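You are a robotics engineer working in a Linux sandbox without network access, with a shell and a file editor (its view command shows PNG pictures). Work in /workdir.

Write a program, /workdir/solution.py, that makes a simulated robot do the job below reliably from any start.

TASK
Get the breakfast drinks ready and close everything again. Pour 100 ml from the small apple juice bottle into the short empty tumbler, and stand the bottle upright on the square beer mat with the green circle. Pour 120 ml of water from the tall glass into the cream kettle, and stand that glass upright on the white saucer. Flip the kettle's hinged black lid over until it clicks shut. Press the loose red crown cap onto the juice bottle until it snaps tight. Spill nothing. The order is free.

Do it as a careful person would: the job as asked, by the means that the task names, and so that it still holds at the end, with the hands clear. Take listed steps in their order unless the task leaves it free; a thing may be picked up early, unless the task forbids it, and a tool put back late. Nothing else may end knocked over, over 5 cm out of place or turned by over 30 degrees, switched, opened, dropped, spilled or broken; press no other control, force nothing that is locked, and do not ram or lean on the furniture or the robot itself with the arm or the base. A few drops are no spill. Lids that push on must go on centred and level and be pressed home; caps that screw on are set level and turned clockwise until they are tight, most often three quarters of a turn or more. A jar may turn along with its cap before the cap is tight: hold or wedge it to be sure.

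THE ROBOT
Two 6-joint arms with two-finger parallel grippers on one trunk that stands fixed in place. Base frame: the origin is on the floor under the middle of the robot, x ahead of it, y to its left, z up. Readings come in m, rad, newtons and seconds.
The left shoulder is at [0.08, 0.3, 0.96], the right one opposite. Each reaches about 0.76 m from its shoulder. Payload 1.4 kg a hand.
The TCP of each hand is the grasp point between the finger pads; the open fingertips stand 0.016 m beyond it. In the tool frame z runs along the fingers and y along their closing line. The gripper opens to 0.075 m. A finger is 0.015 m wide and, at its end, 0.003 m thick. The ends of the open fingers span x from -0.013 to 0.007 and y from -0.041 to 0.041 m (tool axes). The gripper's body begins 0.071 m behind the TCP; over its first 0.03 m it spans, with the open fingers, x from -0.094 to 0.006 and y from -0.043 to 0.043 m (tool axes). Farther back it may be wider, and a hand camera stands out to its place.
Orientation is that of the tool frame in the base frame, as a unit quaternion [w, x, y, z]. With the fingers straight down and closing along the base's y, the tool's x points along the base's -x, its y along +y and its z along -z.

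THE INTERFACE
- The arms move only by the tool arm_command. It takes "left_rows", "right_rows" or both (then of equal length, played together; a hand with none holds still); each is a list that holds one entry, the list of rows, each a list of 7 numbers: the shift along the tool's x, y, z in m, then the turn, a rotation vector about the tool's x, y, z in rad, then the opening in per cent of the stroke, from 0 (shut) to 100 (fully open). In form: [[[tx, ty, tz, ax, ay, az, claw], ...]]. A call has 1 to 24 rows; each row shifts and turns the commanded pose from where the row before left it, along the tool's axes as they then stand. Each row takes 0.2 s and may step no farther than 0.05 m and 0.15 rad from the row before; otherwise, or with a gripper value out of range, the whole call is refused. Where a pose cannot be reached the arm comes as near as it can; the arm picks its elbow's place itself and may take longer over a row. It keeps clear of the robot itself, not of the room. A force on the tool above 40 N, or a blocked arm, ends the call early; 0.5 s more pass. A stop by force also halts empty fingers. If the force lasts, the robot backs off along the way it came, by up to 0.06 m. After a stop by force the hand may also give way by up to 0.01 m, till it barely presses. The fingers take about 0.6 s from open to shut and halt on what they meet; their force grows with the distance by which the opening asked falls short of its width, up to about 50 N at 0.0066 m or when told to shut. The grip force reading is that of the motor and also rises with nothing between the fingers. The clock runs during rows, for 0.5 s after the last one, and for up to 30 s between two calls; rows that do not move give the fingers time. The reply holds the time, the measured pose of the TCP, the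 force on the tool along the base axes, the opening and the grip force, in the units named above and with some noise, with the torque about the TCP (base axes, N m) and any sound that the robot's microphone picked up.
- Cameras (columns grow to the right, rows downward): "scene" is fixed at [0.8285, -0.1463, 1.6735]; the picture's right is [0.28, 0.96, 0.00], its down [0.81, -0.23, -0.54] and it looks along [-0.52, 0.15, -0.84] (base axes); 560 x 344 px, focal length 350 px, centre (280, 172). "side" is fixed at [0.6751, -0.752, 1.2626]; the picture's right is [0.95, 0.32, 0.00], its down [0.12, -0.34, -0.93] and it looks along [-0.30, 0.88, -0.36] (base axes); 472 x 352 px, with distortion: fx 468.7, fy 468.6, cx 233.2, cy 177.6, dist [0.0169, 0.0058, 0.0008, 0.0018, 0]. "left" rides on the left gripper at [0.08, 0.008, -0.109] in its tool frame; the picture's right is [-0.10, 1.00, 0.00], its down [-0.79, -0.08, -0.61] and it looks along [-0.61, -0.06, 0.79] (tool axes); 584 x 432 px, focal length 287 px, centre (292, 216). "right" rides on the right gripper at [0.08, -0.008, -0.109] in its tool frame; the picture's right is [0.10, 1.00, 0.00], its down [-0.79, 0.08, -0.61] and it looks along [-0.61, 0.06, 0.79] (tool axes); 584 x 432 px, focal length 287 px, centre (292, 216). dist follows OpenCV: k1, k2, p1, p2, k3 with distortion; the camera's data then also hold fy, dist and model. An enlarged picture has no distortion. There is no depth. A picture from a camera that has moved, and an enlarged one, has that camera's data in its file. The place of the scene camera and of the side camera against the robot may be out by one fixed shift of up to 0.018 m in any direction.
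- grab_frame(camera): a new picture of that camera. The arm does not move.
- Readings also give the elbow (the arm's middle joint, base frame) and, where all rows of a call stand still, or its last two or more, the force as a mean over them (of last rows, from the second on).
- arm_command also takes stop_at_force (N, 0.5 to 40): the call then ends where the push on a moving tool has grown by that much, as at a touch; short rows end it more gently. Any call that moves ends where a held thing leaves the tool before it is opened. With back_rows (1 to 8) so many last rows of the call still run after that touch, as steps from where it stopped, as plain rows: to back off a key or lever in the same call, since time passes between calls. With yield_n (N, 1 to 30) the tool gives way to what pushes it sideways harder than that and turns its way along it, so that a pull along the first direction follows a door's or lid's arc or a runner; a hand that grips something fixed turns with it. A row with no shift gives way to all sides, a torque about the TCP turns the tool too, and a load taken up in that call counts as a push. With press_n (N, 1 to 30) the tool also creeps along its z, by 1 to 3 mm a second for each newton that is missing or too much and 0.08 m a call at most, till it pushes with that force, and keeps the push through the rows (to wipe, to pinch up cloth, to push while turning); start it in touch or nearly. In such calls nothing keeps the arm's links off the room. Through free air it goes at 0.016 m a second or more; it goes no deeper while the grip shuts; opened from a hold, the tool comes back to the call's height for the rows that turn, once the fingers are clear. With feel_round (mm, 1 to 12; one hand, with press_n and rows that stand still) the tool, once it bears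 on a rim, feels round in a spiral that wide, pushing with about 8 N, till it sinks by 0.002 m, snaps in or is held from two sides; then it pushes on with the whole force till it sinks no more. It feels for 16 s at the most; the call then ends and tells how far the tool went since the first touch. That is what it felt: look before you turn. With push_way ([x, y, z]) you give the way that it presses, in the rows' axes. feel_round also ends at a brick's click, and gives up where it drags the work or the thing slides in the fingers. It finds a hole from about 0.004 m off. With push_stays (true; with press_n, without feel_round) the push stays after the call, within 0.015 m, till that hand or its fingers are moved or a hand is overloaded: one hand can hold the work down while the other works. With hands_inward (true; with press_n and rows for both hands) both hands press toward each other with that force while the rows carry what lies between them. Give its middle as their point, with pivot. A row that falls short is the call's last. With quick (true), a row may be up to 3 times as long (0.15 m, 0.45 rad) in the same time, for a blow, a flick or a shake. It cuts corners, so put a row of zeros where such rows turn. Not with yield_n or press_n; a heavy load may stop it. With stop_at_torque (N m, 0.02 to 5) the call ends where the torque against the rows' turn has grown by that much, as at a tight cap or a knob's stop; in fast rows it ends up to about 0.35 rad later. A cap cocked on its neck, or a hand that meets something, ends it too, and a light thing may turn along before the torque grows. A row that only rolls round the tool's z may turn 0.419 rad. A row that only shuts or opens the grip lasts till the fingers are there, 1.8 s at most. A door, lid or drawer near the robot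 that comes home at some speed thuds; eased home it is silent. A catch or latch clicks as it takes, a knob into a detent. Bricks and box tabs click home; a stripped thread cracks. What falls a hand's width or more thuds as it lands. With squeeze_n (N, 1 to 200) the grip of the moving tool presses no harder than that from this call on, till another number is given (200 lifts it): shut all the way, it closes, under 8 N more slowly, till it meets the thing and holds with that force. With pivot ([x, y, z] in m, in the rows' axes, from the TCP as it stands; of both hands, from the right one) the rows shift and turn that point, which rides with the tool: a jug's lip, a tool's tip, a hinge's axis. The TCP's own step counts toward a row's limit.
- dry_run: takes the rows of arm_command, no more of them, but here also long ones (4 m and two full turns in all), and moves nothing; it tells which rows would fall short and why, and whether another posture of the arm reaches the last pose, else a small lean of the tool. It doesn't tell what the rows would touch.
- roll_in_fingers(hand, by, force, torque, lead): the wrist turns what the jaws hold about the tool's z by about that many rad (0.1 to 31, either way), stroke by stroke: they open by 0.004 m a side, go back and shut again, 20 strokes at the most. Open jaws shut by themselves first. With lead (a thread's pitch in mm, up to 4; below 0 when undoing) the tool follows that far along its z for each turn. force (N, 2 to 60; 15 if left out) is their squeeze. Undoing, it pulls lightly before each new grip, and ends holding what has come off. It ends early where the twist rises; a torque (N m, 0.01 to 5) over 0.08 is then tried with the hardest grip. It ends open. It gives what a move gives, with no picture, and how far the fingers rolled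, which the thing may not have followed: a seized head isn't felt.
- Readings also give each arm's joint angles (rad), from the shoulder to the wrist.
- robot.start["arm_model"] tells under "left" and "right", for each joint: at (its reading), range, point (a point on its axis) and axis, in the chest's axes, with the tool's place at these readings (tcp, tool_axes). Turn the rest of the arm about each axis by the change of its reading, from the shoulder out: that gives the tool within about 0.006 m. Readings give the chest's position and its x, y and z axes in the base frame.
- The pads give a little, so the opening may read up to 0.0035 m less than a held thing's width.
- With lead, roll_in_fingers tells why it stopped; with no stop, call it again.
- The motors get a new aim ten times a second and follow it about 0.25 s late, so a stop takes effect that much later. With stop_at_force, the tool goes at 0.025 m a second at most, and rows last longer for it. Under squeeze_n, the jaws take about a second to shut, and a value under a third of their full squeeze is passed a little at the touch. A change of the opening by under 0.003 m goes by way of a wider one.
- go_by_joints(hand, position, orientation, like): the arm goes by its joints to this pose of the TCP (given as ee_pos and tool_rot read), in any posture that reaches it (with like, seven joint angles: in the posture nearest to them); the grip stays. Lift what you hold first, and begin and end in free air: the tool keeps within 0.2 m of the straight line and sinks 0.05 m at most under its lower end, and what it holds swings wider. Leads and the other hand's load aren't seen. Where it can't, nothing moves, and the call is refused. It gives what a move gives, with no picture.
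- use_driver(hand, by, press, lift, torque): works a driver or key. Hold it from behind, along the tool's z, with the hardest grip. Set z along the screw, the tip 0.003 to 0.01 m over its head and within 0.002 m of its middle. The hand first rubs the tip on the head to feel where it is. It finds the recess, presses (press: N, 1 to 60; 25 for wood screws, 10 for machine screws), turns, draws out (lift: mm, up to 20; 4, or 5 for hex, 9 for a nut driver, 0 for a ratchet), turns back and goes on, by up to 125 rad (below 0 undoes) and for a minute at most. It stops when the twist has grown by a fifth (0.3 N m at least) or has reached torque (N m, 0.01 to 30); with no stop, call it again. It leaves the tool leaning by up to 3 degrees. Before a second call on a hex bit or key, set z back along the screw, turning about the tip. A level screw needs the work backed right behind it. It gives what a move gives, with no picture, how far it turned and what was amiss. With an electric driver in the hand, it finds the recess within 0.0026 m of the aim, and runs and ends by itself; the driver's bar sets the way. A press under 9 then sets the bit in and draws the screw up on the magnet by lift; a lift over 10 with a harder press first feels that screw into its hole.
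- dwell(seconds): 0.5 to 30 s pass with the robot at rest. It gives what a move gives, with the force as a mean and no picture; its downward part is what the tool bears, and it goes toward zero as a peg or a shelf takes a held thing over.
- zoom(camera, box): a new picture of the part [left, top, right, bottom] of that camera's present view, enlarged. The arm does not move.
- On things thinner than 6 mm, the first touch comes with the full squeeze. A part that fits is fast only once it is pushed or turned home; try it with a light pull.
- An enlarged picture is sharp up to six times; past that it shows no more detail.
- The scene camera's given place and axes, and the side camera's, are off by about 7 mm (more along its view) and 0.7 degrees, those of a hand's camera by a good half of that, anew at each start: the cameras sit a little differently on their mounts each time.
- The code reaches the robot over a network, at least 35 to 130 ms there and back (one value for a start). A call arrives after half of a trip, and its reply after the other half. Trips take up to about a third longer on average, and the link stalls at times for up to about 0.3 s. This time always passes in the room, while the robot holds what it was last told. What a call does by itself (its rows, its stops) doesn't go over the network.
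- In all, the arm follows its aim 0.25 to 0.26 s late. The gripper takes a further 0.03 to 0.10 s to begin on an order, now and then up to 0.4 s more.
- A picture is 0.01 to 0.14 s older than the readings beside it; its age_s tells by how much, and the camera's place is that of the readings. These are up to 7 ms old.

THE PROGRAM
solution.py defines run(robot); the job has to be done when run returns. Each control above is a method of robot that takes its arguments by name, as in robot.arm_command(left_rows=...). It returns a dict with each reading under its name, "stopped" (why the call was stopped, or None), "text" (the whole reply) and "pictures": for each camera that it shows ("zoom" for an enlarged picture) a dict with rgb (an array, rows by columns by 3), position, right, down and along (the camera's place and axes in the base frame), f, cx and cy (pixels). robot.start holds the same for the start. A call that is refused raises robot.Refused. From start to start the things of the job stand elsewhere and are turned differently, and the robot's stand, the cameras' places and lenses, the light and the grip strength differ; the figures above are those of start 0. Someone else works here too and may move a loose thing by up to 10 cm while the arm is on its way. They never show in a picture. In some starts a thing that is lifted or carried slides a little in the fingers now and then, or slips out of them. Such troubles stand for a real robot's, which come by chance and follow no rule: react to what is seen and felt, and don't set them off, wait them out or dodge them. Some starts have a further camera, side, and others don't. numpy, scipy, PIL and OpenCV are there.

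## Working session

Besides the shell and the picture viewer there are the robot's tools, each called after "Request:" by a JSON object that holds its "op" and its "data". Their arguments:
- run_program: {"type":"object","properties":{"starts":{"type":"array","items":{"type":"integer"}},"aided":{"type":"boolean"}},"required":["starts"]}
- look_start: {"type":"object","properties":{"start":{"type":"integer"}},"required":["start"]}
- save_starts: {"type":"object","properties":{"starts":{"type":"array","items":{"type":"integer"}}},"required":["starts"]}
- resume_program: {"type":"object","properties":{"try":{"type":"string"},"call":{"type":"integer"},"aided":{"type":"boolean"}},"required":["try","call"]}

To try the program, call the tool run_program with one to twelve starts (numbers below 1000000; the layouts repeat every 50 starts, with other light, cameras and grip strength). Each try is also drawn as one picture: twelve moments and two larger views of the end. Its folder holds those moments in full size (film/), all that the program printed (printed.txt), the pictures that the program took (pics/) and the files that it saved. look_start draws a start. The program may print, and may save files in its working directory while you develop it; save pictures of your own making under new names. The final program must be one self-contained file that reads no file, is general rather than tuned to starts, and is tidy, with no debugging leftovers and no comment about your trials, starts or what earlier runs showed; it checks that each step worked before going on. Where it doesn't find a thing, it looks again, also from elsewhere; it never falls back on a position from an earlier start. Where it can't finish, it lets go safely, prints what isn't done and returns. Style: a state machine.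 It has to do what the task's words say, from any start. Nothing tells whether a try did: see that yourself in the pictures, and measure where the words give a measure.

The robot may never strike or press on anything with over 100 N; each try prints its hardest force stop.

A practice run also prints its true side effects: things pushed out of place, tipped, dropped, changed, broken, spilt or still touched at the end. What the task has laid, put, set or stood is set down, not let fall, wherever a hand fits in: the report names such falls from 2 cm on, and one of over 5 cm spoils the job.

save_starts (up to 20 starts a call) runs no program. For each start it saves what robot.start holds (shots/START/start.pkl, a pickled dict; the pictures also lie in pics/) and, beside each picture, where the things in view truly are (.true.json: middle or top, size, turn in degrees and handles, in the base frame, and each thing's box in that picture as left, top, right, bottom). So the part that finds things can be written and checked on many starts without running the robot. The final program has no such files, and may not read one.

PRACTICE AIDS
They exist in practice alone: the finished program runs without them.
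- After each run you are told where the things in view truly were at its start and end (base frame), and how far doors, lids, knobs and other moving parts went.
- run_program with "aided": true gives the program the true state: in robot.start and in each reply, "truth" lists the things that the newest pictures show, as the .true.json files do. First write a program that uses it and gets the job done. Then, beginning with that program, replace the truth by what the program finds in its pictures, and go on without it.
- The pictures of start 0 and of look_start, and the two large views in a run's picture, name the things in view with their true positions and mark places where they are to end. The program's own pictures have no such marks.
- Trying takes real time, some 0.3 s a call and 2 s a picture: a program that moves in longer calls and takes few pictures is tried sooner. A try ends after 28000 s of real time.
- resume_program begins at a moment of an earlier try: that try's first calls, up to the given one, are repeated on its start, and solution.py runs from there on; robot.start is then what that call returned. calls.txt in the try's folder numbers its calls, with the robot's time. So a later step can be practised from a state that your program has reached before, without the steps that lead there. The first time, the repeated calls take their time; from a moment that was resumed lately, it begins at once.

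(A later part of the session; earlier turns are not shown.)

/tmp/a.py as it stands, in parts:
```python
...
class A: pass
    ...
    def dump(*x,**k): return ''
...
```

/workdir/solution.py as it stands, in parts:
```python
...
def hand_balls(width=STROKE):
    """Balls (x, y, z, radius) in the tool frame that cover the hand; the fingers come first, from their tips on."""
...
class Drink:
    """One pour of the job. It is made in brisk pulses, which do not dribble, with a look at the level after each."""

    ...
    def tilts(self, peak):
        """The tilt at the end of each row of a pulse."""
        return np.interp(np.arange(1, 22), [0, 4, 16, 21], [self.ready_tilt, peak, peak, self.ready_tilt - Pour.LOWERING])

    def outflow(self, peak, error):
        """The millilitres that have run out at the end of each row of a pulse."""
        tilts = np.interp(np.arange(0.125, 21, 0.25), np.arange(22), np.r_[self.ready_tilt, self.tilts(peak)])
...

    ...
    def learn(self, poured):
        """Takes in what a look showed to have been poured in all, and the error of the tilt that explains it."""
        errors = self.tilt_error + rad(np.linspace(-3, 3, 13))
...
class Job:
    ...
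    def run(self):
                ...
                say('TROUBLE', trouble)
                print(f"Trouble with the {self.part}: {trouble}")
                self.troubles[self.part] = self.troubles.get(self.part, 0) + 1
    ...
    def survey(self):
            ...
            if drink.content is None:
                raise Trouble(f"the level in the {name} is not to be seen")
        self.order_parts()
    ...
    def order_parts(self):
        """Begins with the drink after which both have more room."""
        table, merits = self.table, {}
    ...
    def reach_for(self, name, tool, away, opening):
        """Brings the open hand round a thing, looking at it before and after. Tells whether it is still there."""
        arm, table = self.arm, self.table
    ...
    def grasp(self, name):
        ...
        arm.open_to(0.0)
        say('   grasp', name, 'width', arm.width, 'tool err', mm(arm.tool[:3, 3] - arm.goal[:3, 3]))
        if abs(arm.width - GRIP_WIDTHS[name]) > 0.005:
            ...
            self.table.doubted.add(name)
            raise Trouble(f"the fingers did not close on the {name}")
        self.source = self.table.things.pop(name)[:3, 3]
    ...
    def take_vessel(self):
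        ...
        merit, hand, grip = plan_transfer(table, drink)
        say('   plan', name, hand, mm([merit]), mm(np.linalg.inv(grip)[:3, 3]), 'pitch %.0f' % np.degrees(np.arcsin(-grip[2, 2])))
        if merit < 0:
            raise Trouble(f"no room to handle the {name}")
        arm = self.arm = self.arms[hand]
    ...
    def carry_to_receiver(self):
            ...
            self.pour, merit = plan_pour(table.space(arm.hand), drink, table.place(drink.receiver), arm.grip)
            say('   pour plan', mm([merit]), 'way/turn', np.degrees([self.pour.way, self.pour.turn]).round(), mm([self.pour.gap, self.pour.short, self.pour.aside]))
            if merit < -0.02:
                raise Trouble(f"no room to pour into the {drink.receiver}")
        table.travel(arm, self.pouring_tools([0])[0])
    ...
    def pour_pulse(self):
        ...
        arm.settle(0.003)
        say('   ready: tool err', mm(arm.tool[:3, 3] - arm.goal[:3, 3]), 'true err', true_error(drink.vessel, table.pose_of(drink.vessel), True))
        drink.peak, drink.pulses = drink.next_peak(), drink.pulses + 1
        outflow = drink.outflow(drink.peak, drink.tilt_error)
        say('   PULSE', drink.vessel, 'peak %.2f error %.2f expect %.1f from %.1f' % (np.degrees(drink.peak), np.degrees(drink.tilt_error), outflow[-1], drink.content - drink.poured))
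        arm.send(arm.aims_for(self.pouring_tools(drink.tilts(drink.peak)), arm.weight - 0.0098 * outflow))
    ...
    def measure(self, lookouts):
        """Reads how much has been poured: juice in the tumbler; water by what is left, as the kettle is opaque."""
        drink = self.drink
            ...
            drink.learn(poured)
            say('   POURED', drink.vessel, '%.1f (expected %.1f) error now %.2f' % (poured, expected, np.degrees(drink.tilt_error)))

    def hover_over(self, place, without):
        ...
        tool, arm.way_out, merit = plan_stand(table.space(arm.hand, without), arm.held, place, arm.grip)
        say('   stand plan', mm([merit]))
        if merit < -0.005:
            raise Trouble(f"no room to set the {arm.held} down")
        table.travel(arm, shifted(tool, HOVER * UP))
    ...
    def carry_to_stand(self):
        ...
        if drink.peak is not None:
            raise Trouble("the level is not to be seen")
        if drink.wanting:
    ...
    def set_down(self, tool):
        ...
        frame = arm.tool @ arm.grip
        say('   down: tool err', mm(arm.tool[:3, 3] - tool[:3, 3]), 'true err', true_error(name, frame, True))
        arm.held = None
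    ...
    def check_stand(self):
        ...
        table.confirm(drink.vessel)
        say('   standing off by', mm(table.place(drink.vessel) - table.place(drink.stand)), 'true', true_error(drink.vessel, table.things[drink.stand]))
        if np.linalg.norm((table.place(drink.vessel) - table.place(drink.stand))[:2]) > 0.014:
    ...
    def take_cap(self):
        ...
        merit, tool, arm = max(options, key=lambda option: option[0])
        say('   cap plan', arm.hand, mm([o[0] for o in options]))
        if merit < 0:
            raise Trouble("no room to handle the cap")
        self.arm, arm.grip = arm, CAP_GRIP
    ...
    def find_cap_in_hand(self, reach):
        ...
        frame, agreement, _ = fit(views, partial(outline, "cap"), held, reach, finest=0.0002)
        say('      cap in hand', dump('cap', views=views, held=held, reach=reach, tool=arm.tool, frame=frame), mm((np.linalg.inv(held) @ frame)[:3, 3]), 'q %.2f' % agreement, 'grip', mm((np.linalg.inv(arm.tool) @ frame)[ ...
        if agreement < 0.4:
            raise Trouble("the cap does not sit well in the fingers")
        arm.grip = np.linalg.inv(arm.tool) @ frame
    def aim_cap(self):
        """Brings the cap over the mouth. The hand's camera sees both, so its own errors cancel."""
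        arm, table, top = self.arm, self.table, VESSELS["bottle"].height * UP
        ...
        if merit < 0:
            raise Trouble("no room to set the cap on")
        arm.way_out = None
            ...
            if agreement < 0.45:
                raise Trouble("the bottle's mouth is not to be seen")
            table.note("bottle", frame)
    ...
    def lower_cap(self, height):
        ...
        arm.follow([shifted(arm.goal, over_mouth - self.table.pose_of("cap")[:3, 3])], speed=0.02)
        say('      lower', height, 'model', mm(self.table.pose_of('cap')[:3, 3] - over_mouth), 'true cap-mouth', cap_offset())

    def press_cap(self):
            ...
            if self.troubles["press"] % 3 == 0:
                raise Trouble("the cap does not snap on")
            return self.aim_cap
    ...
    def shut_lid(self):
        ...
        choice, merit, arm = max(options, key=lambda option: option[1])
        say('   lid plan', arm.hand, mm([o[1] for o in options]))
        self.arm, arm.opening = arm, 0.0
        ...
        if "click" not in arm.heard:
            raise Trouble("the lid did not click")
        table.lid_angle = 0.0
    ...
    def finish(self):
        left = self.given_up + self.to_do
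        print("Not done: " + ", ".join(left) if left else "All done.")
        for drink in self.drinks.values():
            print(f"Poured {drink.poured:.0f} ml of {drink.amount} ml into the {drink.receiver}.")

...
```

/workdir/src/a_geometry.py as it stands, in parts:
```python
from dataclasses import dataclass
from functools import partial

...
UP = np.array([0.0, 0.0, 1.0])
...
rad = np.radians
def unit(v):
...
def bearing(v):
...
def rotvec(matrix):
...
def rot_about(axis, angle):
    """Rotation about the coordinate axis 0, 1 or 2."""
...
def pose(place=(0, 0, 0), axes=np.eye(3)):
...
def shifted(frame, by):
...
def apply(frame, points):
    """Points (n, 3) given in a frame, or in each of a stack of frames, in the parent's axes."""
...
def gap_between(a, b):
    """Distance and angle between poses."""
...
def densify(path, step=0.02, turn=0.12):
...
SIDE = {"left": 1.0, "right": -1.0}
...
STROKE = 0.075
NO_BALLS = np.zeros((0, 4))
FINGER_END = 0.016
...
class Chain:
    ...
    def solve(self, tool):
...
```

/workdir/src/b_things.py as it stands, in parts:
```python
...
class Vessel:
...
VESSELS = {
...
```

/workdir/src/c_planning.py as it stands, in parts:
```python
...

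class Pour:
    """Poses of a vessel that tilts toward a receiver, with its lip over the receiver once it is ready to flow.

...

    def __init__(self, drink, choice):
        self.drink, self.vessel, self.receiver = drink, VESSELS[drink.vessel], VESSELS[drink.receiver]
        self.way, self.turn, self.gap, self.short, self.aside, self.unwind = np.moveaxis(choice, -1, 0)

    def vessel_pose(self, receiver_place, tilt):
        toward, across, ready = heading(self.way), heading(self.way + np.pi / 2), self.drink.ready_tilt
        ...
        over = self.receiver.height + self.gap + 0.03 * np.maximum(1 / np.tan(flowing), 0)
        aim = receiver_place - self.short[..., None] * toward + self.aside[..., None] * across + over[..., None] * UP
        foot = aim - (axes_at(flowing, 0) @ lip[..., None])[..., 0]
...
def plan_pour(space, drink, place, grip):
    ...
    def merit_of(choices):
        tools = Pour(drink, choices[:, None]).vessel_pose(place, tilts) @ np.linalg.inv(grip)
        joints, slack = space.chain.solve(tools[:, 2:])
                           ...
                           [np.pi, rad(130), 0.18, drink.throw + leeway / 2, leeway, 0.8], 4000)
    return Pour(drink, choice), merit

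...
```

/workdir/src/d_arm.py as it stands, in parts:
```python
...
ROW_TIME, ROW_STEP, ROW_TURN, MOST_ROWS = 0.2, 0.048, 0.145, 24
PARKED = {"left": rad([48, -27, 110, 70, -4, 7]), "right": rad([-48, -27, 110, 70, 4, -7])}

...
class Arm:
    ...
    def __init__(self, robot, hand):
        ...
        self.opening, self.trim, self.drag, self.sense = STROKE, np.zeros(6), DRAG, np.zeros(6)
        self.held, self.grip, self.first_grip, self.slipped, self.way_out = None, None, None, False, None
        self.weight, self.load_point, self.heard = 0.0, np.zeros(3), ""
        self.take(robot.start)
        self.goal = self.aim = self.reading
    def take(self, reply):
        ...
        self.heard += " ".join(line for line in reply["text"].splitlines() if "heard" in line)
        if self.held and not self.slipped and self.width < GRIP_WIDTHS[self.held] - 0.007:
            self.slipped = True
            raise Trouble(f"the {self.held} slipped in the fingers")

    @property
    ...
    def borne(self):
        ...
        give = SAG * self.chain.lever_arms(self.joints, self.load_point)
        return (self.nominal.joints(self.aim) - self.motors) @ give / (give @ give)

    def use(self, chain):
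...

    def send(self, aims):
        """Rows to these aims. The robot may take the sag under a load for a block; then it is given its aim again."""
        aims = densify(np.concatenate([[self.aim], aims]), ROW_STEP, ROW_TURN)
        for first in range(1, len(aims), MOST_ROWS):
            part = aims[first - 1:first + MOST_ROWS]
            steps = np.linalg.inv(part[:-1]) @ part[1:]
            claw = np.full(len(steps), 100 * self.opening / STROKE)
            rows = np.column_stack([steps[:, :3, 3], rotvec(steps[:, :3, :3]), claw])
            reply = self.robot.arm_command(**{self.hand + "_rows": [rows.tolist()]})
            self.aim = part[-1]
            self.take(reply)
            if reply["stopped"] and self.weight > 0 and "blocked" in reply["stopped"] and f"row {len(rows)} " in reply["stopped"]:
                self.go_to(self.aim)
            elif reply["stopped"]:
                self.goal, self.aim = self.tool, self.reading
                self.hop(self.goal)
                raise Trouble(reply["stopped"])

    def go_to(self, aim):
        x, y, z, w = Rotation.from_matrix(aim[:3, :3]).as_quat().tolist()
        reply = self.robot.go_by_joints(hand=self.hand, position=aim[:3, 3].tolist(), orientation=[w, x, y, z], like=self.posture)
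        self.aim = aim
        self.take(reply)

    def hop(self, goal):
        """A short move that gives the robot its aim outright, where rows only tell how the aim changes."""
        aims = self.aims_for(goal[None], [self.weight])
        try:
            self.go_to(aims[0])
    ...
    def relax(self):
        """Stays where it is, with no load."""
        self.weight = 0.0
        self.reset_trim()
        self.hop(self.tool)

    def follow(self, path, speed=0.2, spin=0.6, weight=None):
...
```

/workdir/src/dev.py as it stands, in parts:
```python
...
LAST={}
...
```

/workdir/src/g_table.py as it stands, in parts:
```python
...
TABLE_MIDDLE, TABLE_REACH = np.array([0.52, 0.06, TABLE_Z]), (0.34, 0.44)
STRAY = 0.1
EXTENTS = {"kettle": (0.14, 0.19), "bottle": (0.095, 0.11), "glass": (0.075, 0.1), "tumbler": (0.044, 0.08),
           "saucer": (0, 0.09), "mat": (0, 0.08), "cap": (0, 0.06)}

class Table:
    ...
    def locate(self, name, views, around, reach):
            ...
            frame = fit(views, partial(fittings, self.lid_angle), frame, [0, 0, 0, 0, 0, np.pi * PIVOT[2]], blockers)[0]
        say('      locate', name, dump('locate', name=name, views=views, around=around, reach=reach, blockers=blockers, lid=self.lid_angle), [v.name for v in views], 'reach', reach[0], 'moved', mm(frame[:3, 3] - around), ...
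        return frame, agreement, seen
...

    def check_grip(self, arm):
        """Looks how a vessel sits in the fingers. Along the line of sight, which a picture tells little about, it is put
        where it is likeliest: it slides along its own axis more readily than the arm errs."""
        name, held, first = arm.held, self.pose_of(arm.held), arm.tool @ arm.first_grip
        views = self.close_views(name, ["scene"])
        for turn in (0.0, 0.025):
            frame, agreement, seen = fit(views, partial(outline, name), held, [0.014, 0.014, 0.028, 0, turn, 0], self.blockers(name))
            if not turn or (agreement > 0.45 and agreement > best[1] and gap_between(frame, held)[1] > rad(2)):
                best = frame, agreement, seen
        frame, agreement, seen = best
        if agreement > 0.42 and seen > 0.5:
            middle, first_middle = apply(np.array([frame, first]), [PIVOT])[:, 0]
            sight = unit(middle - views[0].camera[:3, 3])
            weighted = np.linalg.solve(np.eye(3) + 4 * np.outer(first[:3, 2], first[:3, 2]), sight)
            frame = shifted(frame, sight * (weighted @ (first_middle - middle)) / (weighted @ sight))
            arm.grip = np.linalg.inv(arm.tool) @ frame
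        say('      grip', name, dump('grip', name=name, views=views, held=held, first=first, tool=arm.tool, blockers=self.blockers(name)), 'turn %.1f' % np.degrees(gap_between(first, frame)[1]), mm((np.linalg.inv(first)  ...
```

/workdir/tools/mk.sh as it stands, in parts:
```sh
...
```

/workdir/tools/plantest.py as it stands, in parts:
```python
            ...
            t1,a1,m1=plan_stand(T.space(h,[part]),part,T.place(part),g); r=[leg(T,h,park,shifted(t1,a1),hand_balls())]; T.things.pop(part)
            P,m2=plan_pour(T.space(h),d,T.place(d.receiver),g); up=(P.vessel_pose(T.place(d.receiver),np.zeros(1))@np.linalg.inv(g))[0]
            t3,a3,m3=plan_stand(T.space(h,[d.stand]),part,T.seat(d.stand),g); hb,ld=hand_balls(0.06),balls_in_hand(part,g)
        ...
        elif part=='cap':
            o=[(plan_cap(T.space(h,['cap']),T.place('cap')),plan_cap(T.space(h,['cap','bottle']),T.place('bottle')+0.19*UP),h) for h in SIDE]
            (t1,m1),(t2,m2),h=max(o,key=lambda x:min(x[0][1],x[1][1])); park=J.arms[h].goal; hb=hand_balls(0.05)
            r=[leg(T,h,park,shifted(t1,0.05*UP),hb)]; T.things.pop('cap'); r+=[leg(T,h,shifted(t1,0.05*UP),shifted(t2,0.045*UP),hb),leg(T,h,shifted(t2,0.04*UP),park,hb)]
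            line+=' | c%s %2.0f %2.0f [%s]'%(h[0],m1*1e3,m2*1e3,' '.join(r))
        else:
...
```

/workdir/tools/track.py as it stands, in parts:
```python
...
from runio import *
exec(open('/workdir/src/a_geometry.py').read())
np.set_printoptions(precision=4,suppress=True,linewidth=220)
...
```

```bash
cd /workdir && cp -r src old/src_before_017 && python3 - <<'E'
import re
p='src/d_arm.py'; s=open(p).read()
s=s.replace('''        self.held, self.grip, self.first_grip, self.slipped, self.way_out = None, None, None, False, None
        self.weight, self.load_point, self.heard = 0.0, np.zeros(3), ""
''','''        self.held = self.grip = self.first_grip = self.first_width = self.way_out = None
        self.weight, self.slipped, self.heard = 0.0, False, ""
''')
s=s.replace('''        if self.held and not self.slipped and self.width < GRIP_WIDTHS[self.held] - 0.007:
            self.slipped = True
            raise Trouble(f"the {self.held} slipped in the fingers")
''','''        if self.held and self.width < self.first_width - 0.005:
            self.report_slip()

    def hold(self, name, grip):
        self.held, self.grip, self.first_grip, self.first_width, self.slipped = name, grip, grip, self.width, False

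    def report_slip(self):
        if not self.slipped:
            self.slipped = True
            raise Trouble(f"the {self.held} slipped in the fingers")

    @property
    def load_point(self):
        return apply(self.grip, [0.065 * UP])[0] if self.held in VESSELS else np.array([0, 0, FINGER_END])
''')
s=s.replace('''        return (self.nominal.joints(self.aim) - self.motors) @ give / (give @ give)
''','''        return (self.nominal.joints(self.aim) - self.drag * self.sense - self.motors) @ give / (give @ give)
''')
old=s[s.index('    def send(self, aims):'):s.index('    def go_to(self, aim):')]
new='''    def send(self, aims):
        """Rows to these aims. The robot may take the sag under a load for a block; then it is given its aim again."""
        aims, at, blocks = densify(np.concatenate([[self.aim], aims]), ROW_STEP, ROW_TURN), 0, 0
        while at < len(aims) - 1:
            part = aims[at:at + MOST_ROWS + 1]
            steps = np.linalg.inv(part[:-1]) @ part[1:]
            claw = np.full(len(steps), 100 * self.opening / STROKE)
            rows = np.column_stack([steps[:, :3, 3], rotvec(steps[:, :3, :3]), claw])
            reply = self.robot.arm_command(**{self.hand + "_rows": [rows.tolist()]})
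            blocked = re.search(r"row (\\d+).*blocked", reply["stopped"] or "")
            at += int(blocked[1]) if blocked else len(rows)
            self.aim = aims[at]
            self.take(reply)
            if blocked and self.weight > 0 and blocks < 2:
                blocks += 1
                self.go_to(self.aim)
            elif reply["stopped"]:
                self.goal, self.aim = self.tool, self.reading
                self.hop(self.goal)
                raise Trouble(reply["stopped"])

'''
s=s.replace(old,new)
s=s.replace('''    def hop(self, goal):
        """A short move that gives the robot its aim outright, where rows only tell how the aim changes."""
        aims = self.aims_for(goal[None], [self.weight])
''','''    def hop(self, goal, weight=None):
        """A short move that gives the robot its aim outright, where rows only tell how the aim changes."""
        aims = self.aims_for(goal[None], [self.weight if weight is None else weight])
''')
s=s.replace('''        self.weight = 0.0
        self.reset_trim()
        self.hop(self.tool)
''','''        self.weight = 0.0
        self.reset_trim()
        self.hop(self.tool)
''')
open(p,'w').write(s)

p='src/a_geometry.py'; s=open(p).read()
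s=s.replace('from dataclasses import dataclass\n','import re\nfrom collections import Counter\nfrom dataclasses import dataclass\n')
open(p,'w').write(s)

p='src/c_planning.py'; s=open(p).read()
s=s.replace('''    def __init__(self, drink, choice):
        self.drink, self.vessel, self.receiver = drink, VESSELS[drink.vessel], VESSELS[drink.receiver]
''','''    def __init__(self, drink, place, choice):
        self.drink, self.place, self.vessel, self.receiver = drink, place, VESSELS[drink.vessel], VESSELS[drink.receiver]
''')
s=s.replace('def vessel_pose(self, receiver_place, tilt):','def vessel_pose(self, tilt):')
s=s.replace('aim = receiver_place - self.short','aim = self.place - self.short')
s=s.replace('tools = Pour(drink, choices[:, None]).vessel_pose(place, tilts) @','tools = Pour(drink, place, choices[:, None]).vessel_pose(tilts) @')
s=s.replace('return Pour(drink, choice), merit','return Pour(drink, place, choice), merit')
s=s.replace('''class Pour:
''','''def plan_capping(table):
    """The merit, the hand and the grip that serve best to take the cap and set it on; upright fingers are preferred."""
    mouth, options = table.place("bottle") + VESSELS["bottle"].height * UP, []
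    for hand in SIDE:
        for pitch in CAP_PITCHES:
            grip = top_grip(pitch)
            merit = min(plan_cap(table.space(hand, ["cap"]), table.place("cap"), grip)[1],
                        plan_cap(table.space(hand, ["cap", "bottle"]), mouth, grip)[1])
            options.append((merit - 0.05 * pitch, (merit, hand, grip)))
    return max(options, key=lambda option: option[0])[1]


class Pour:
''')
open(p,'w').write(s)

p='src/g_table.py'; s=open(p).read()
old=s[s.index('    def check_grip(self, arm):'):]
new='''    def check_grip(self, arm):
        """Looks how a vessel sits in the fingers. Along the line of sight, which a picture tells little about, it is put
        where it is likeliest: it slides along its own axis more readily than the arm errs."""
        name, held, first = arm.held, self.pose_of(arm.held), arm.tool @ arm.first_grip
        views = self.close_views(name, ["scene"])
        slid, turned = (fit(views, partial(outline, name), held, [0.014, 0.014, 0.035, 0, turn, 0], self.blockers(name))
                        for turn in (0.0, 0.025))
        has_turned = turned[1] > max(0.45, slid[1]) and gap_between(turned[0], held)[1] > rad(2)
        frame, agreement, seen = turned if has_turned else slid
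        if agreement > 0.42 and seen > 0.5:
            middle, first_middle = apply(np.array([frame, first]), [PIVOT])[:, 0]
            sight = unit(middle - views[0].camera[:3, 3])
            weighted = np.linalg.solve(np.eye(3) + 4 * np.outer(first[:3, 2], first[:3, 2]), sight)
            frame = shifted(frame, sight * (weighted @ (first_middle - middle)) / (weighted @ sight))
            arm.grip = np.linalg.inv(arm.tool) @ frame
        say('      grip', name, dump('grip', name=name, views=views, held=held, first=first, tool=arm.tool, blockers=self.blockers(name)), 'turn %.1f' % np.degrees(gap_between(first, frame)[1]), mm((np.linalg.inv(first) @ frame)[:3, 3]), 'q %.2f seen %.2f' % (agreement, seen), 'first err', true_error(name, first, True), 'fit err', true_error(name, frame, True))
        slide = np.linalg.inv(arm.first_grip) @ arm.grip
        if abs(slide[2, 3]) > MOST_SLIDE or slide[2, 2] < np.cos(MOST_SWING):
            arm.report_slip()
'''
s=s.replace(old,new)
s=s.replace('STRAY = 0.1\n','STRAY = 0.1\nMOST_SLIDE, MOST_SWING = 0.018, rad(14)\n')
open(p,'w').write(s)
E
cat > src/h_job.py <<'E'


# ---------------------------------------------------------------------------------------------------------------
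# The job, as a state machine: each state does one step, checks it and returns the next state.
# ---------------------------------------------------------------------------------------------------------------

SHORTFALL, OFF_CENTRE = 4.0, 0.014
MOST_PULSES, MOST_TROUBLES = 6, 6
PRESSES = (2, 4, 6, 8, 10, 12, 14, 16)
CAP_NUDGES = (0.0, 0.0, 0.001, -0.001)
NEEDS = {"bottle": "survey", "glass": "survey", "cap": "bottle", "lid": "glass"}


@dataclass
class Drink:
    """One pour of the job. It is made in brisk pulses, which do not dribble, with a look at the level after each."""

    vessel: str
    receiver: str
    stand: str
    amount: float
    first_pulse: float
    ready_tilt: float
    most_tilt: float
    throw: float
    content: float = None
    poured: float = 0.0
    pulses: int = 0
    peak: float = None
    tilt_error: float = 0.0

    @property
    def unmeasured(self):
        return self.peak is not None

    @property
    def wanting(self):
        return self.amount - self.poured > SHORTFALL and self.pulses < MOST_PULSES

    @property
    def weight(self):
        return EMPTY_WEIGHTS[self.vessel] + 0.0098 * (self.content - self.poured)

    def tilts(self, peak):
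        """The tilt at the end of each row of a pulse."""
        return np.interp(np.arange(1, 22), [0, 4, 16, 21], [self.ready_tilt, peak, peak, self.ready_tilt - Pour.LOWERING])

    def outflow(self, peak, error):
        """The millilitres that have run out at the end of each row of a pulse."""
        tilts = np.interp(np.arange(0.125, 21, 0.25), np.arange(22), np.r_[self.ready_tilt, self.tilts(peak)])
        return VESSELS[self.vessel].poured(self.content - self.poured, tilts + error, ROW_TIME / 4)[3::4]

    def next_peak(self):
        wanted = (self.amount if self.pulses else self.first_pulse) - self.poured
        peaks = np.linspace(self.ready_tilt, self.most_tilt, 30)
        return np.interp(wanted, [self.outflow(peak, self.tilt_error)[-1] for peak in peaks], peaks)

    def learn(self, poured):
        """Takes in what a look showed to have been poured in all, and the error of the tilt that explains it."""
        errors = self.tilt_error + rad(np.linspace(-3, 3, 13))
        self.tilt_error = np.interp(poured - self.poured, [self.outflow(self.peak, error)[-1] for error in errors], errors)
        self.poured, self.peak = poured, None


class Job:
    def __init__(self, robot):
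        self.arms = {hand: Arm(robot, hand) for hand in SIDE}
        self.table = Table(robot, self.arms)
        self.drinks = {"bottle": Drink("bottle", "tumbler", "mat", 100, 75, rad(69), rad(96), 0.016),
                       "glass": Drink("glass", "kettle", "saucer", 120, 112, rad(54), rad(85), 0.017)}
        self.to_do, self.part, self.troubles = ["survey", "bottle", "cap", "glass", "lid"], "survey", Counter()
        self.arm, self.presses = self.arms["left"], 0
        self.drink = self.pour = self.source = self.capped = None

    def run(self):
        state = self.withdraw
        while state:
            say('STATE', state.__name__, self.part, 't', LAST.get('time'))
            try:
                state = state()
            except (Trouble, self.table.robot.Refused) as trouble:
                say('TROUBLE', trouble)
                print(f"Trouble with the {self.part}: {trouble}")
                self.troubles[self.part] += 1
                state = self.recover if self.troubles[self.part] <= MOST_TROUBLES + 2 else self.finish

    def done(self):
        """Ticks off the present part. Once a drink has been closed, its vessel is to be looked at a last time."""
        self.to_do.remove(self.part)
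        if NEEDS.get(self.part) in self.drinks:
            self.to_do.append(NEEDS[self.part])
        return self.clear_hands

    def withdraw(self):
        for arm in self.arms.values():
            arm.opening = 0.0
            arm.follow([shifted(arm.goal, [-0.08, 0, 0.1]), arm.chain.tool(PARKED[arm.hand])])
            arm.hop(arm.goal)
        return self.survey

    def survey(self):
        self.table.survey(rad(3) * (self.troubles["survey"] % 3))
        for name, drink in self.drinks.items():
            drink.content = self.table.gauge(name, (drink.amount, np.inf), lookouts=2)
            if drink.content is None:
                raise Trouble(f"the level in the {name} is not to be seen")
        self.order_parts()
        return self.done()

    def order_parts(self):
        """Begins with the drink after which both have more room."""
        table, merits = self.table, {}
        things = dict(table.things)
        for first, second in (("bottle", "glass"), ("glass", "bottle")):
            merit = plan_transfer(table, self.drinks[first])[0]
            table.things[first] = pose(table.seat(self.drinks[first].stand))
            table.lid_angle = 0.0 if first == "glass" else LID_OPEN
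            both = [merit, plan_transfer(table, self.drinks[second])[0]]
            say('   order', first, mm(both))
            merits[first] = min(both) + 0.2 * sum(both)
            table.things, table.lid_angle = dict(things), LID_OPEN
        if merits["glass"] > merits["bottle"]:
            self.to_do = ["survey", "glass", "lid", "bottle", "cap"]

    def clear_hands(self):
        for arm in self.arms.values():
            way_out, arm.way_out = arm.way_out, None
            if way_out is not None:
                arm.follow([shifted(arm.goal, way_out)], speed=0.07)
        for arm in self.arms.values():
            self.table.park(arm)
        return self.choose

    def choose(self):
        """Takes the next part that can be done; one that keeps giving trouble waits for the others."""
        parts = [part for part in self.to_do if NEEDS.get(part) not in self.to_do and self.troubles[part] < MOST_TROUBLES]
        if not parts:
            return self.finish
        self.part = min(parts, key=lambda part: self.troubles[part] // 3)
        return {"survey": self.survey, "cap": self.take_cap, "lid": self.shut_lid}.get(self.part, self.check_drink)

    def reach_for(self, name, tool, away, opening):
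        """Brings the open hand round a thing, looking at it before and after. Tells whether it is still there."""
        arm, table = self.arm, self.table
        arm.opening = opening
        table.travel(arm, shifted(tool, away))
        arm.settle(0.003, 1)
        if table.confirm(name):
            return False
        arm.way_out = away
        arm.follow([shifted(tool, 0.15 * away)], speed=0.07)
        arm.settle()
        arm.follow([tool], speed=0.03)
        arm.settle()
        return not table.confirm(name)

    def grasp(self, name, grip):
        """Shuts the fingers on a standing thing, which that brings into the middle between them."""
        arm, opening = self.arm, self.arm.opening
        arm.open_to(0.0)
        say('   grasp', name, 'width', arm.width, 'tool err', mm(arm.tool[:3, 3] - arm.goal[:3, 3]))
        if abs(arm.width - GRIP_WIDTHS[name]) > 0.005:
            arm.open_to(opening)
            self.table.doubted.add(name)
            raise Trouble(f"the fingers did not close on the {name}")
        self.source = self.table.things.pop(name)[:3, 3]
        grip = np.linalg.inv(arm.tool) @ pose(self.source, rot_about(2, bearing((arm.tool @ grip)[:3, 0])))
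        grip[1, 3] = -grip[1, 2] * (0.08 if name in VESSELS else 0.0)
        arm.hold(name, grip)
        arm.reset_trim()

    def set_down(self, place):
        """Lowers what the hand holds onto a place till that bears it, and lets go."""
        arm = self.arm
        tool = standing_tools(place, arm.grip, bearing((arm.goal @ arm.grip)[:3, 0]))
        for height in (0.04, 0.025, 0.01):
            arm.hop(shifted(tool, height * UP))
        if arm.borne > 0.7 * arm.weight:
            arm.settle(0.003)
        for share in (0.6, 0.5, 0.0):
            arm.hop(shifted(tool, -0.002 * UP), share * arm.weight)
        say('   down: tool err', mm(arm.tool[:3, 3] - tool[:3, 3]), 'true err', true_error(arm.held, arm.tool @ arm.grip, True))
        self.let_go(place[2])

    def let_go(self, height):
        arm, name = self.arm, self.arm.held
        self.table.note(name, pose([*(arm.tool @ arm.grip)[:2, 3], height]))
        arm.held = None
        arm.open_to(STROKE if name in VESSELS else CAP_OPENING)
        arm.relax()

    def check_drink(self):
        """A drink is done when enough has been poured and its vessel stands in the middle of its stand."""
        table = self.table
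        drink = self.drink = self.drinks[self.part]
        table.review([drink.vessel])
        if drink.unmeasured:
            self.measure(lookouts=3)
        if drink.unmeasured:
            raise Trouble("the level is not to be seen")
        off_centre = np.linalg.norm((table.place(drink.vessel) - table.place(drink.stand))[:2])
        say('   standing off by', mm([off_centre]), 'true', true_error(drink.vessel, table.things[drink.stand]))
        return self.take_vessel if drink.wanting or off_centre > OFF_CENTRE else self.done()

    def take_vessel(self):
        table, drink, name = self.table, self.drink, self.part
        if drink.wanting:
            table.confirm(drink.receiver)
        merit, hand, grip = plan_transfer(table, drink)
        say('   plan', name, hand, mm([merit]), mm(np.linalg.inv(grip)[:3, 3]), 'pitch %.0f' % np.degrees(np.arcsin(-grip[2, 2])))
        if merit < 0:
            raise Trouble(f"no room to handle the {name}")
        self.arm, self.pour = self.arms[hand], None
        tool, away, _ = plan_stand(table.space(hand, [name]), name, table.place(name), grip)
        if not self.reach_for(name, tool, away, STROKE):
            return self.clear_hands
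        self.grasp(name, grip)
        return self.lift_vessel

    def lift_vessel(self):
        arm, weight, standing = self.arm, self.drink.weight, self.arm.goal
        arm.hop(standing, weight / 2)
        for height in (0.005, 0.02, 0.04, HOVER):
            arm.hop(shifted(standing, height * UP), weight)
            say('      lift', height, 'borne %.1f of %.1f' % (arm.borne, weight), 'tool err', mm(arm.tool[:3, 3] - arm.goal[:3, 3]), 'true err', true_error(arm.held, arm.tool @ arm.grip, True))
            if arm.borne < weight / 2:
                arm.report_slip()
        self.table.check_grip(arm)
        arm.way_out = None
        return self.carry_to_receiver if self.drink.wanting else self.carry_to_stand

    def pouring_tools(self, tilts):
        return self.pour.vessel_pose(np.asarray(tilts, float)) @ np.linalg.inv(self.arm.grip)

    def tilt_between(self, first, last):
        self.arm.follow(self.pouring_tools(np.linspace(first, last, 12)), speed=0.1, spin=0.4)

    def carry_to_receiver(self):
        arm, table, drink = self.arm, self.table, self.drink
        if table.review() or self.pour is None:
            self.pour, merit = plan_pour(table.space(arm.hand), drink, table.place(drink.receiver), arm.grip)
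            say('   pour plan', mm([merit]), 'way/turn', np.degrees([self.pour.way, self.pour.turn]).round(), mm([self.pour.gap, self.pour.short, self.pour.aside]))
            if merit < -0.02:
                raise Trouble(f"no room to pour into the {drink.receiver}")
        table.travel(arm, self.pouring_tools([0])[0])
        return self.pour_pulse

    def pour_pulse(self):
        arm, table, drink = self.arm, self.table, self.drink
        raised = drink.ready_tilt - Pour.LOWERING
        if table.confirm(drink.receiver):
            self.pour = None
            return self.carry_to_receiver
        self.tilt_between(0, raised)
        try:
            table.check_grip(arm)
            if table.confirm(drink.receiver, needed=False):
                self.pour_moved = True
            else:
                self.tip(raised)
        finally:
            self.tilt_between(raised, 0)
        table.check_grip(arm)
        if drink.unmeasured:
            self.measure(lookouts=0)
        return self.carry_to_stand if drink.unmeasured or not drink.wanting else self.carry_to_receiver

    def tip(self, raised):
        arm, drink = self.arm, self.drink
        for tool in self.pouring_tools(np.linspace(raised, drink.ready_tilt, 4)[1:]):
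            arm.hop(tool)
        arm.settle(0.003)
        say('   ready: tool err', mm(arm.tool[:3, 3] - arm.goal[:3, 3]), 'true err', true_error(drink.vessel, self.table.pose_of(drink.vessel), True))
        drink.peak, drink.pulses = drink.next_peak(), drink.pulses + 1
        outflow = drink.outflow(drink.peak, drink.tilt_error)
        say('   PULSE', drink.vessel, 'peak %.2f error %.2f expect %.1f from %.1f' % (np.degrees(drink.peak), np.degrees(drink.tilt_error), outflow[-1], drink.content - drink.poured))
        arm.send(arm.aims_for(self.pouring_tools(drink.tilts(drink.peak)), arm.weight - 0.0098 * outflow))

    def measure(self, lookouts):
        """Reads how much has been poured: juice in the tumbler; water by what is left, as the kettle is opaque."""
        drink = self.drink
        expected = drink.poured + drink.outflow(drink.peak, drink.tilt_error)[-1]
        span = np.array([max(drink.poured - 10, expected - 55), expected + 55])
        self.arm.rest(1.0)
        if drink.receiver == "tumbler":
            poured = self.table.gauge(drink.receiver, span, lookouts)
        else:
            left = self.table.gauge(drink.vessel, drink.content - span[::-1], lookouts)
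            poured = None if left is None else drink.content - left
        if poured is not None:
            drink.learn(poured)
            say('   POURED', drink.vessel, '%.1f (expected %.1f) error now %.2f' % (poured, expected, np.degrees(drink.tilt_error)))

    def hover_over(self, place, without=()):
        """Carries the vessel to above a place from which the hand can get away."""
        arm, table = self.arm, self.table
        tool, way_out, merit = plan_stand(table.space(arm.hand, without), arm.held, place, arm.grip)
        say('   stand plan', mm([merit]))
        if merit < -0.005 and without:
            raise Trouble(f"no room to set the {arm.held} down")
        table.travel(arm, shifted(tool, HOVER * UP))
        arm.way_out = way_out

    def carry_to_stand(self):
        arm, table, drink = self.arm, self.table, self.drink
        table.review([drink.stand])
        self.hover_over(table.seat(drink.stand), [drink.stand])
        table.check_grip(arm)
        if drink.unmeasured:
            self.measure(lookouts=2)
        if drink.wanting and not drink.unmeasured:
            return self.carry_to_receiver
        if table.confirm(drink.stand, needed=False):
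            return self.carry_to_stand
        self.set_down(table.seat(drink.stand))
        return self.clear_hands

    def take_cap(self):
        table = self.table
        table.review(["cap", "bottle"])
        merit, hand, grip = plan_capping(table)
        say('   cap plan', hand, mm([merit]), 'pitch %.0f' % np.degrees(np.arccos(-grip[2, 2])))
        if merit < 0:
            raise Trouble("no room to handle the cap")
        arm = self.arm = self.arms[hand]
        tool = plan_cap(table.space(hand, ["cap"]), table.place("cap"), grip)[0]
        if not self.reach_for("cap", tool, 0.05 * UP, CAP_OPENING):
            return self.clear_hands
        self.grasp("cap", grip)
        self.find_cap_in_hand([0.008, 0.005, 0])
        arm.follow([shifted(tool, 0.05 * UP)], speed=0.06)
        arm.way_out, self.presses = None, 0
        return self.carry_cap

    def find_cap_in_hand(self, reach):
        arm, held = self.arm, self.table.pose_of("cap")
        views = self.table.views_round([arm.hand], held[:3, 3], 0.035)
        for view in views:
            view.robot_balls = NO_BALLS
        frame, agreement, _ = fit(views, partial(outline, "cap"), held, [*reach, 0, 0, 0], finest=0.0002)
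        say('      cap in hand', dump('cap', views=views, held=held, reach=reach, tool=arm.tool, frame=frame), mm((np.linalg.inv(held) @ frame)[:3, 3]), 'q %.2f' % agreement, 'grip', mm((np.linalg.inv(arm.tool) @ frame)[:3, 3]), 'err', true_error('cap', frame, True))
        if agreement < 0.4:
            raise Trouble("the cap does not sit well in the fingers")
        arm.grip = np.linalg.inv(arm.tool) @ frame

    def carry_cap(self):
        arm, table = self.arm, self.table
        mouth = table.place("bottle") + VESSELS["bottle"].height * UP
        tool, merit = plan_cap(table.space(arm.hand, ["bottle"]), mouth, arm.grip)
        if merit < 0:
            raise Trouble("no room to set the cap on")
        table.travel(arm, shifted(tool, 0.045 * UP))
        arm.settle()
        if table.confirm("bottle"):
            return self.carry_cap
        self.mouth = mouth
        self.find_cap_in_hand([0, 0.002, 0.005])
        return self.aim_cap

    def aim_cap(self):
        """Brings the cap over the mouth. The hand's camera sees both, so its own errors cancel."""
        arm, table = self.arm, self.table
        for height, reach in ((0.032, 0.01), (0.022, 0.003)):
            self.lower_cap(height)
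            views = table.views_round([arm.hand], self.mouth, 0.035)
            cap = np.array([[*table.pose_of("cap")[:3, 3] + CAP_HEIGHT / 2 * UP, CAP_RADIUS + 0.001]])
            frame, agreement, seen = fit(views, mouth_ring, pose(self.mouth), [reach, reach, 0, 0, 0, 0], cap, 0.0002)
            say('      mouth', dump('mouth', views=views, before=self.mouth, frame=frame, cap=table.pose_of('cap'), tool=arm.tool), mm(frame[:3, 3] - self.mouth), 'q %.2f seen %.2f' % (agreement, seen), 'err', true_error('bottle', frame), 'cap err', true_error('cap', table.pose_of('cap'), True))
            if agreement < 0.45:
                table.doubted.add("bottle")
                raise Trouble("the bottle's mouth is not to be seen")
            self.mouth = frame[:3, 3]
        self.mouth = self.mouth + CAP_NUDGES[self.presses] * table.pose_of("cap")[:3, 0]
        for height in (0.014, 0.009, 0.005):
            self.lower_cap(height)
        for _ in range(4):
            if self.lower_cap(0.003) < 0.0005:
                break
        return self.press_cap

    def lower_cap(self, height):
        """Takes the cap to a height over the mouth; returns how far to the side of it that leaves the cap."""
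        arm = self.arm
        arm.rebase()
        arm.follow([shifted(arm.goal, self.mouth + height * UP - self.table.pose_of("cap")[:3, 3])], speed=0.02)
        say('      lower', height, 'model', mm(self.table.pose_of('cap')[:3, 3] - self.mouth), 'true cap-mouth', cap_offset())
        return np.linalg.norm((self.table.pose_of("cap")[:3, 3] - self.mouth)[:2])

    def press_cap(self):
        """Presses harder and harder till the cap snaps. If it met the mouth at another height than thought, it was aimed
        amiss; then it is pressed only lightly, and aimed anew with that height."""
        arm, table = self.arm, self.table
        arm.heard, arm.way_out = "", 0.04 * UP
        self.lower_cap(-0.006)
        touch = table.pose_of("cap")[:3, 3]
        for force in PRESSES:
            arm.follow([arm.goal], weight=-force)
            moved = table.pose_of("cap")[:3, 3] - touch
            say('      press', force, 'model', mm(moved), 'true cap-mouth', cap_offset())
            amiss = force >= 8 and abs(touch[2] - self.mouth[2]) > 0.0012 and moved[2] > -0.003
            if "snap" in arm.heard or amiss or np.linalg.norm(moved[:2]) > 0.006:
                break
        arm.follow([arm.goal], weight=0.0)
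        if "snap" in arm.heard:
            arm.held = None
            arm.open_to(CAP_OPENING)
            arm.relax()
            say('   capped', cap_offset())
            return self.done()
        self.mouth, self.presses = np.r_[self.mouth[:2], touch[2]], self.presses + 1
        arm.follow([shifted(arm.goal, 0.048 * UP)], speed=0.04)
        if self.presses == len(CAP_NUDGES):
            raise Trouble("the cap does not snap on")
        self.find_cap_in_hand([0.004, 0.002, 0])
        return self.aim_cap

    def shut_lid(self):
        table = self.table
        table.review(["kettle"])
        kettle = table.things["kettle"]
        options = [(*plan_lid(table.space(hand, ["lid"]), kettle), arm) for hand, arm in self.arms.items()]
        choice, merit, arm = max(options, key=lambda option: option[1])
        say('   lid plan', arm.hand, mm([o[1] for o in options]))
        if merit < -0.01:
            raise Trouble("no room to shut the lid")
        self.arm, arm.opening = arm, 0.0
        table.travel(arm, lid_stroke(kettle, choice, LID_BEHIND))
        arm.settle(0.003, 1)
        if table.confirm("kettle"):
            return self.clear_hands
        arm.heard, angle = "", LID_BEHIND
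        for lower, force in ((rad(40), 0), (rad(15), 0), (0, 0), (0, 4), (0, 10)):
            arm.follow(lid_stroke(kettle, choice[None], np.linspace(angle, lower, 12)), speed=0.06, weight=-force)
            arm.rest()
            angle = lower
            if "click" in arm.heard:
                break
        arm.follow([arm.goal], weight=0.0)
        arm.follow(lid_stroke(kettle, choice[None], np.linspace(angle, rad(70), 8)), speed=0.1)
        if "click" not in arm.heard:
            raise Trouble("the lid did not click")
        table.lid_angle = 0.0
        return self.done()

    def recover(self):
        """Lets go safely of whatever is held, so that its part can be tried again."""
        arm, table = self.arm, self.table
        if self.troubles[self.part] > MOST_TROUBLES:
            table.doubted.clear()
        if arm.held and arm.slipped and (arm.width < 0.004 or (arm.held in VESSELS and arm.borne < arm.weight / 2)):
            self.let_go(self.source[2])
        elif arm.held in VESSELS:
            vessel, height = VESSELS[arm.held], np.linalg.inv(arm.grip)[2, 3]
            heights = np.linspace(height, vessel.height, 40)
            slide = heights[np.argmax(vessel.outer_radius(heights) < arm.width / 2 + 0.003)] - height
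            arm.grip = arm.grip @ pose(-slide * UP)
            self.hover_over(self.source)
            self.set_down(self.source)
        elif arm.held:
            arm.follow([shifted(arm.goal, 0.03 * UP)], speed=0.05, weight=0.0)
            table.travel(arm, shifted(plan_cap(table.space(arm.hand), self.source, arm.grip)[0], 0.05 * UP))
            arm.way_out = 0.05 * UP
            self.set_down(self.source)
        return self.clear_hands

    def finish(self):
        print("Not done: " + ", ".join(self.to_do) if self.to_do else "All done.")
        for drink in self.drinks.values():
            print(f"Poured {drink.poured:.0f} ml of {drink.amount} ml into the {drink.receiver}.")


def run(robot):
    robot = Rec(robot)
    Job(robot).run()
E
grep -n "mouth_ring" -A4 src/e_views.py
```

```text
142:def mouth_ring(frames, eye, count):
143-    bottle, turns = VESSELS["bottle"], np.arange(count) * 2 * np.pi / count + 0 * seen_from(frames, eye)[..., 0]
144-    return joined(frames, [circle(radius, bottle.height, turns) for radius in (bottle.mouth, bottle.bores[-1])])
145-
146-
```

```bash
cd /workdir && python3 - <<'E'
p='src/e_views.py'; s=open(p).read()
s=s.replace("return joined(frames, [circle(radius, bottle.height, turns) for radius in (bottle.mouth, bottle.bores[-1])])","return joined(frames, [circle(radius, 0, turns) for radius in (bottle.mouth, bottle.bores[-1])])")
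open(p,'w').write(s)
p='src/h_job.py'; s=open(p).read()
def rep(a,b):
    global s
    assert s.count(a)==1,(s.count(a),a)
    s=s.replace(a,b)
rep("self.source = self.capped = None","self.source = self.mouth = None")
rep("        arm.hold(name, grip)\n        arm.reset_trim()\n","        arm.hold(name, grip)\n")
rep("        arm.hop(standing, weight / 2)\n","        arm.reset_trim()\n        arm.hop(standing, weight / 2)\n")
rep("        if table.review() or self.pour is None:\n","        if table.review() or self.pour is None or np.any(self.pour.place != table.place(drink.receiver)):\n")
rep('''        if table.confirm(drink.receiver):
            self.pour = None
            return self.carry_to_receiver
''','''        if table.confirm(drink.receiver):
            return self.carry_to_receiver
''')
rep('''            if table.confirm(drink.receiver, needed=False):
                self.pour_moved = True
            else:
                self.tip(raised)
''','''            if not table.confirm(drink.receiver, needed=False):
                self.tip(raised)
''')
rep('''    def hover_over(self, place, without=()):''','''    def hover_over(self, place, without=(), least_merit=-np.inf):''')
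rep("        if merit < -0.005 and without:\n","        if merit < least_merit:\n")
rep('''        table.review([drink.stand])
        self.hover_over(table.seat(drink.stand), [drink.stand])
''','''        table.review()
        self.hover_over(table.seat(drink.stand), [drink.stand], -0.005)
''')
rep("        if table.confirm(drink.stand, needed=False):\n","        if table.confirm(drink.stand):\n")
rep('''            vessel, height = VESSELS[arm.held], np.linalg.inv(arm.grip)[2, 3]
            heights = np.linspace(height, vessel.height, 40)
            slide = heights[np.argmax(vessel.outer_radius(heights) < arm.width / 2 + 0.003)] - height
            arm.grip = arm.grip @ pose(-slide * UP)
''','''            if arm.width < arm.first_width - NARROWING:
                heights, radii = VESSELS[arm.held].outer[:1:-1].T
                slide = np.interp(arm.width / 2 + 0.001, radii, heights) - np.linalg.inv(arm.grip)[2, 3]
                arm.grip = arm.grip @ pose(-slide * UP)
''')
open(p,'w').write(s)
p='src/d_arm.py'; s=open(p).read()
rep("self.width < self.first_width - 0.005","self.width < self.first_width - NARROWING")
rep("PARKED = {","NARROWING = 0.005\nPARKED = {")
open(p,'w').write(s)
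p='tools/plantest.py'; s=open(p).read()
rep("P.vessel_pose(T.place(d.receiver),np.zeros(1))","P.vessel_pose(np.zeros(1))")
a=s.index("            o=[(plan_cap("); b=s.index("            r=[leg(T,h,park,shifted(t1,0.05*UP)")
s=s[:a]+"            m,h,g=plan_capping(T); (t1,m1),(t2,m2)=plan_cap(T.space(h,['cap']),T.place('cap'),g),plan_cap(T.space(h,['cap','bottle']),T.place('bottle')+0.19*UP,g); park=J.arms[h].goal; hb=hand_balls(0.05)\n"+s[b:]
rep("' | c%s %2.0f %2.0f [%s]'%(h[0],","' | c%s p%2.0f %2.0f %2.0f [%s]'%(h[0],np.degrees(np.arccos(-g[2,2])),")
open(p,'w').write(s)
E
tools/mk.sh && python3 -m pyflakes solution.py 2>/dev/null | head
```

```text
(no output)
```

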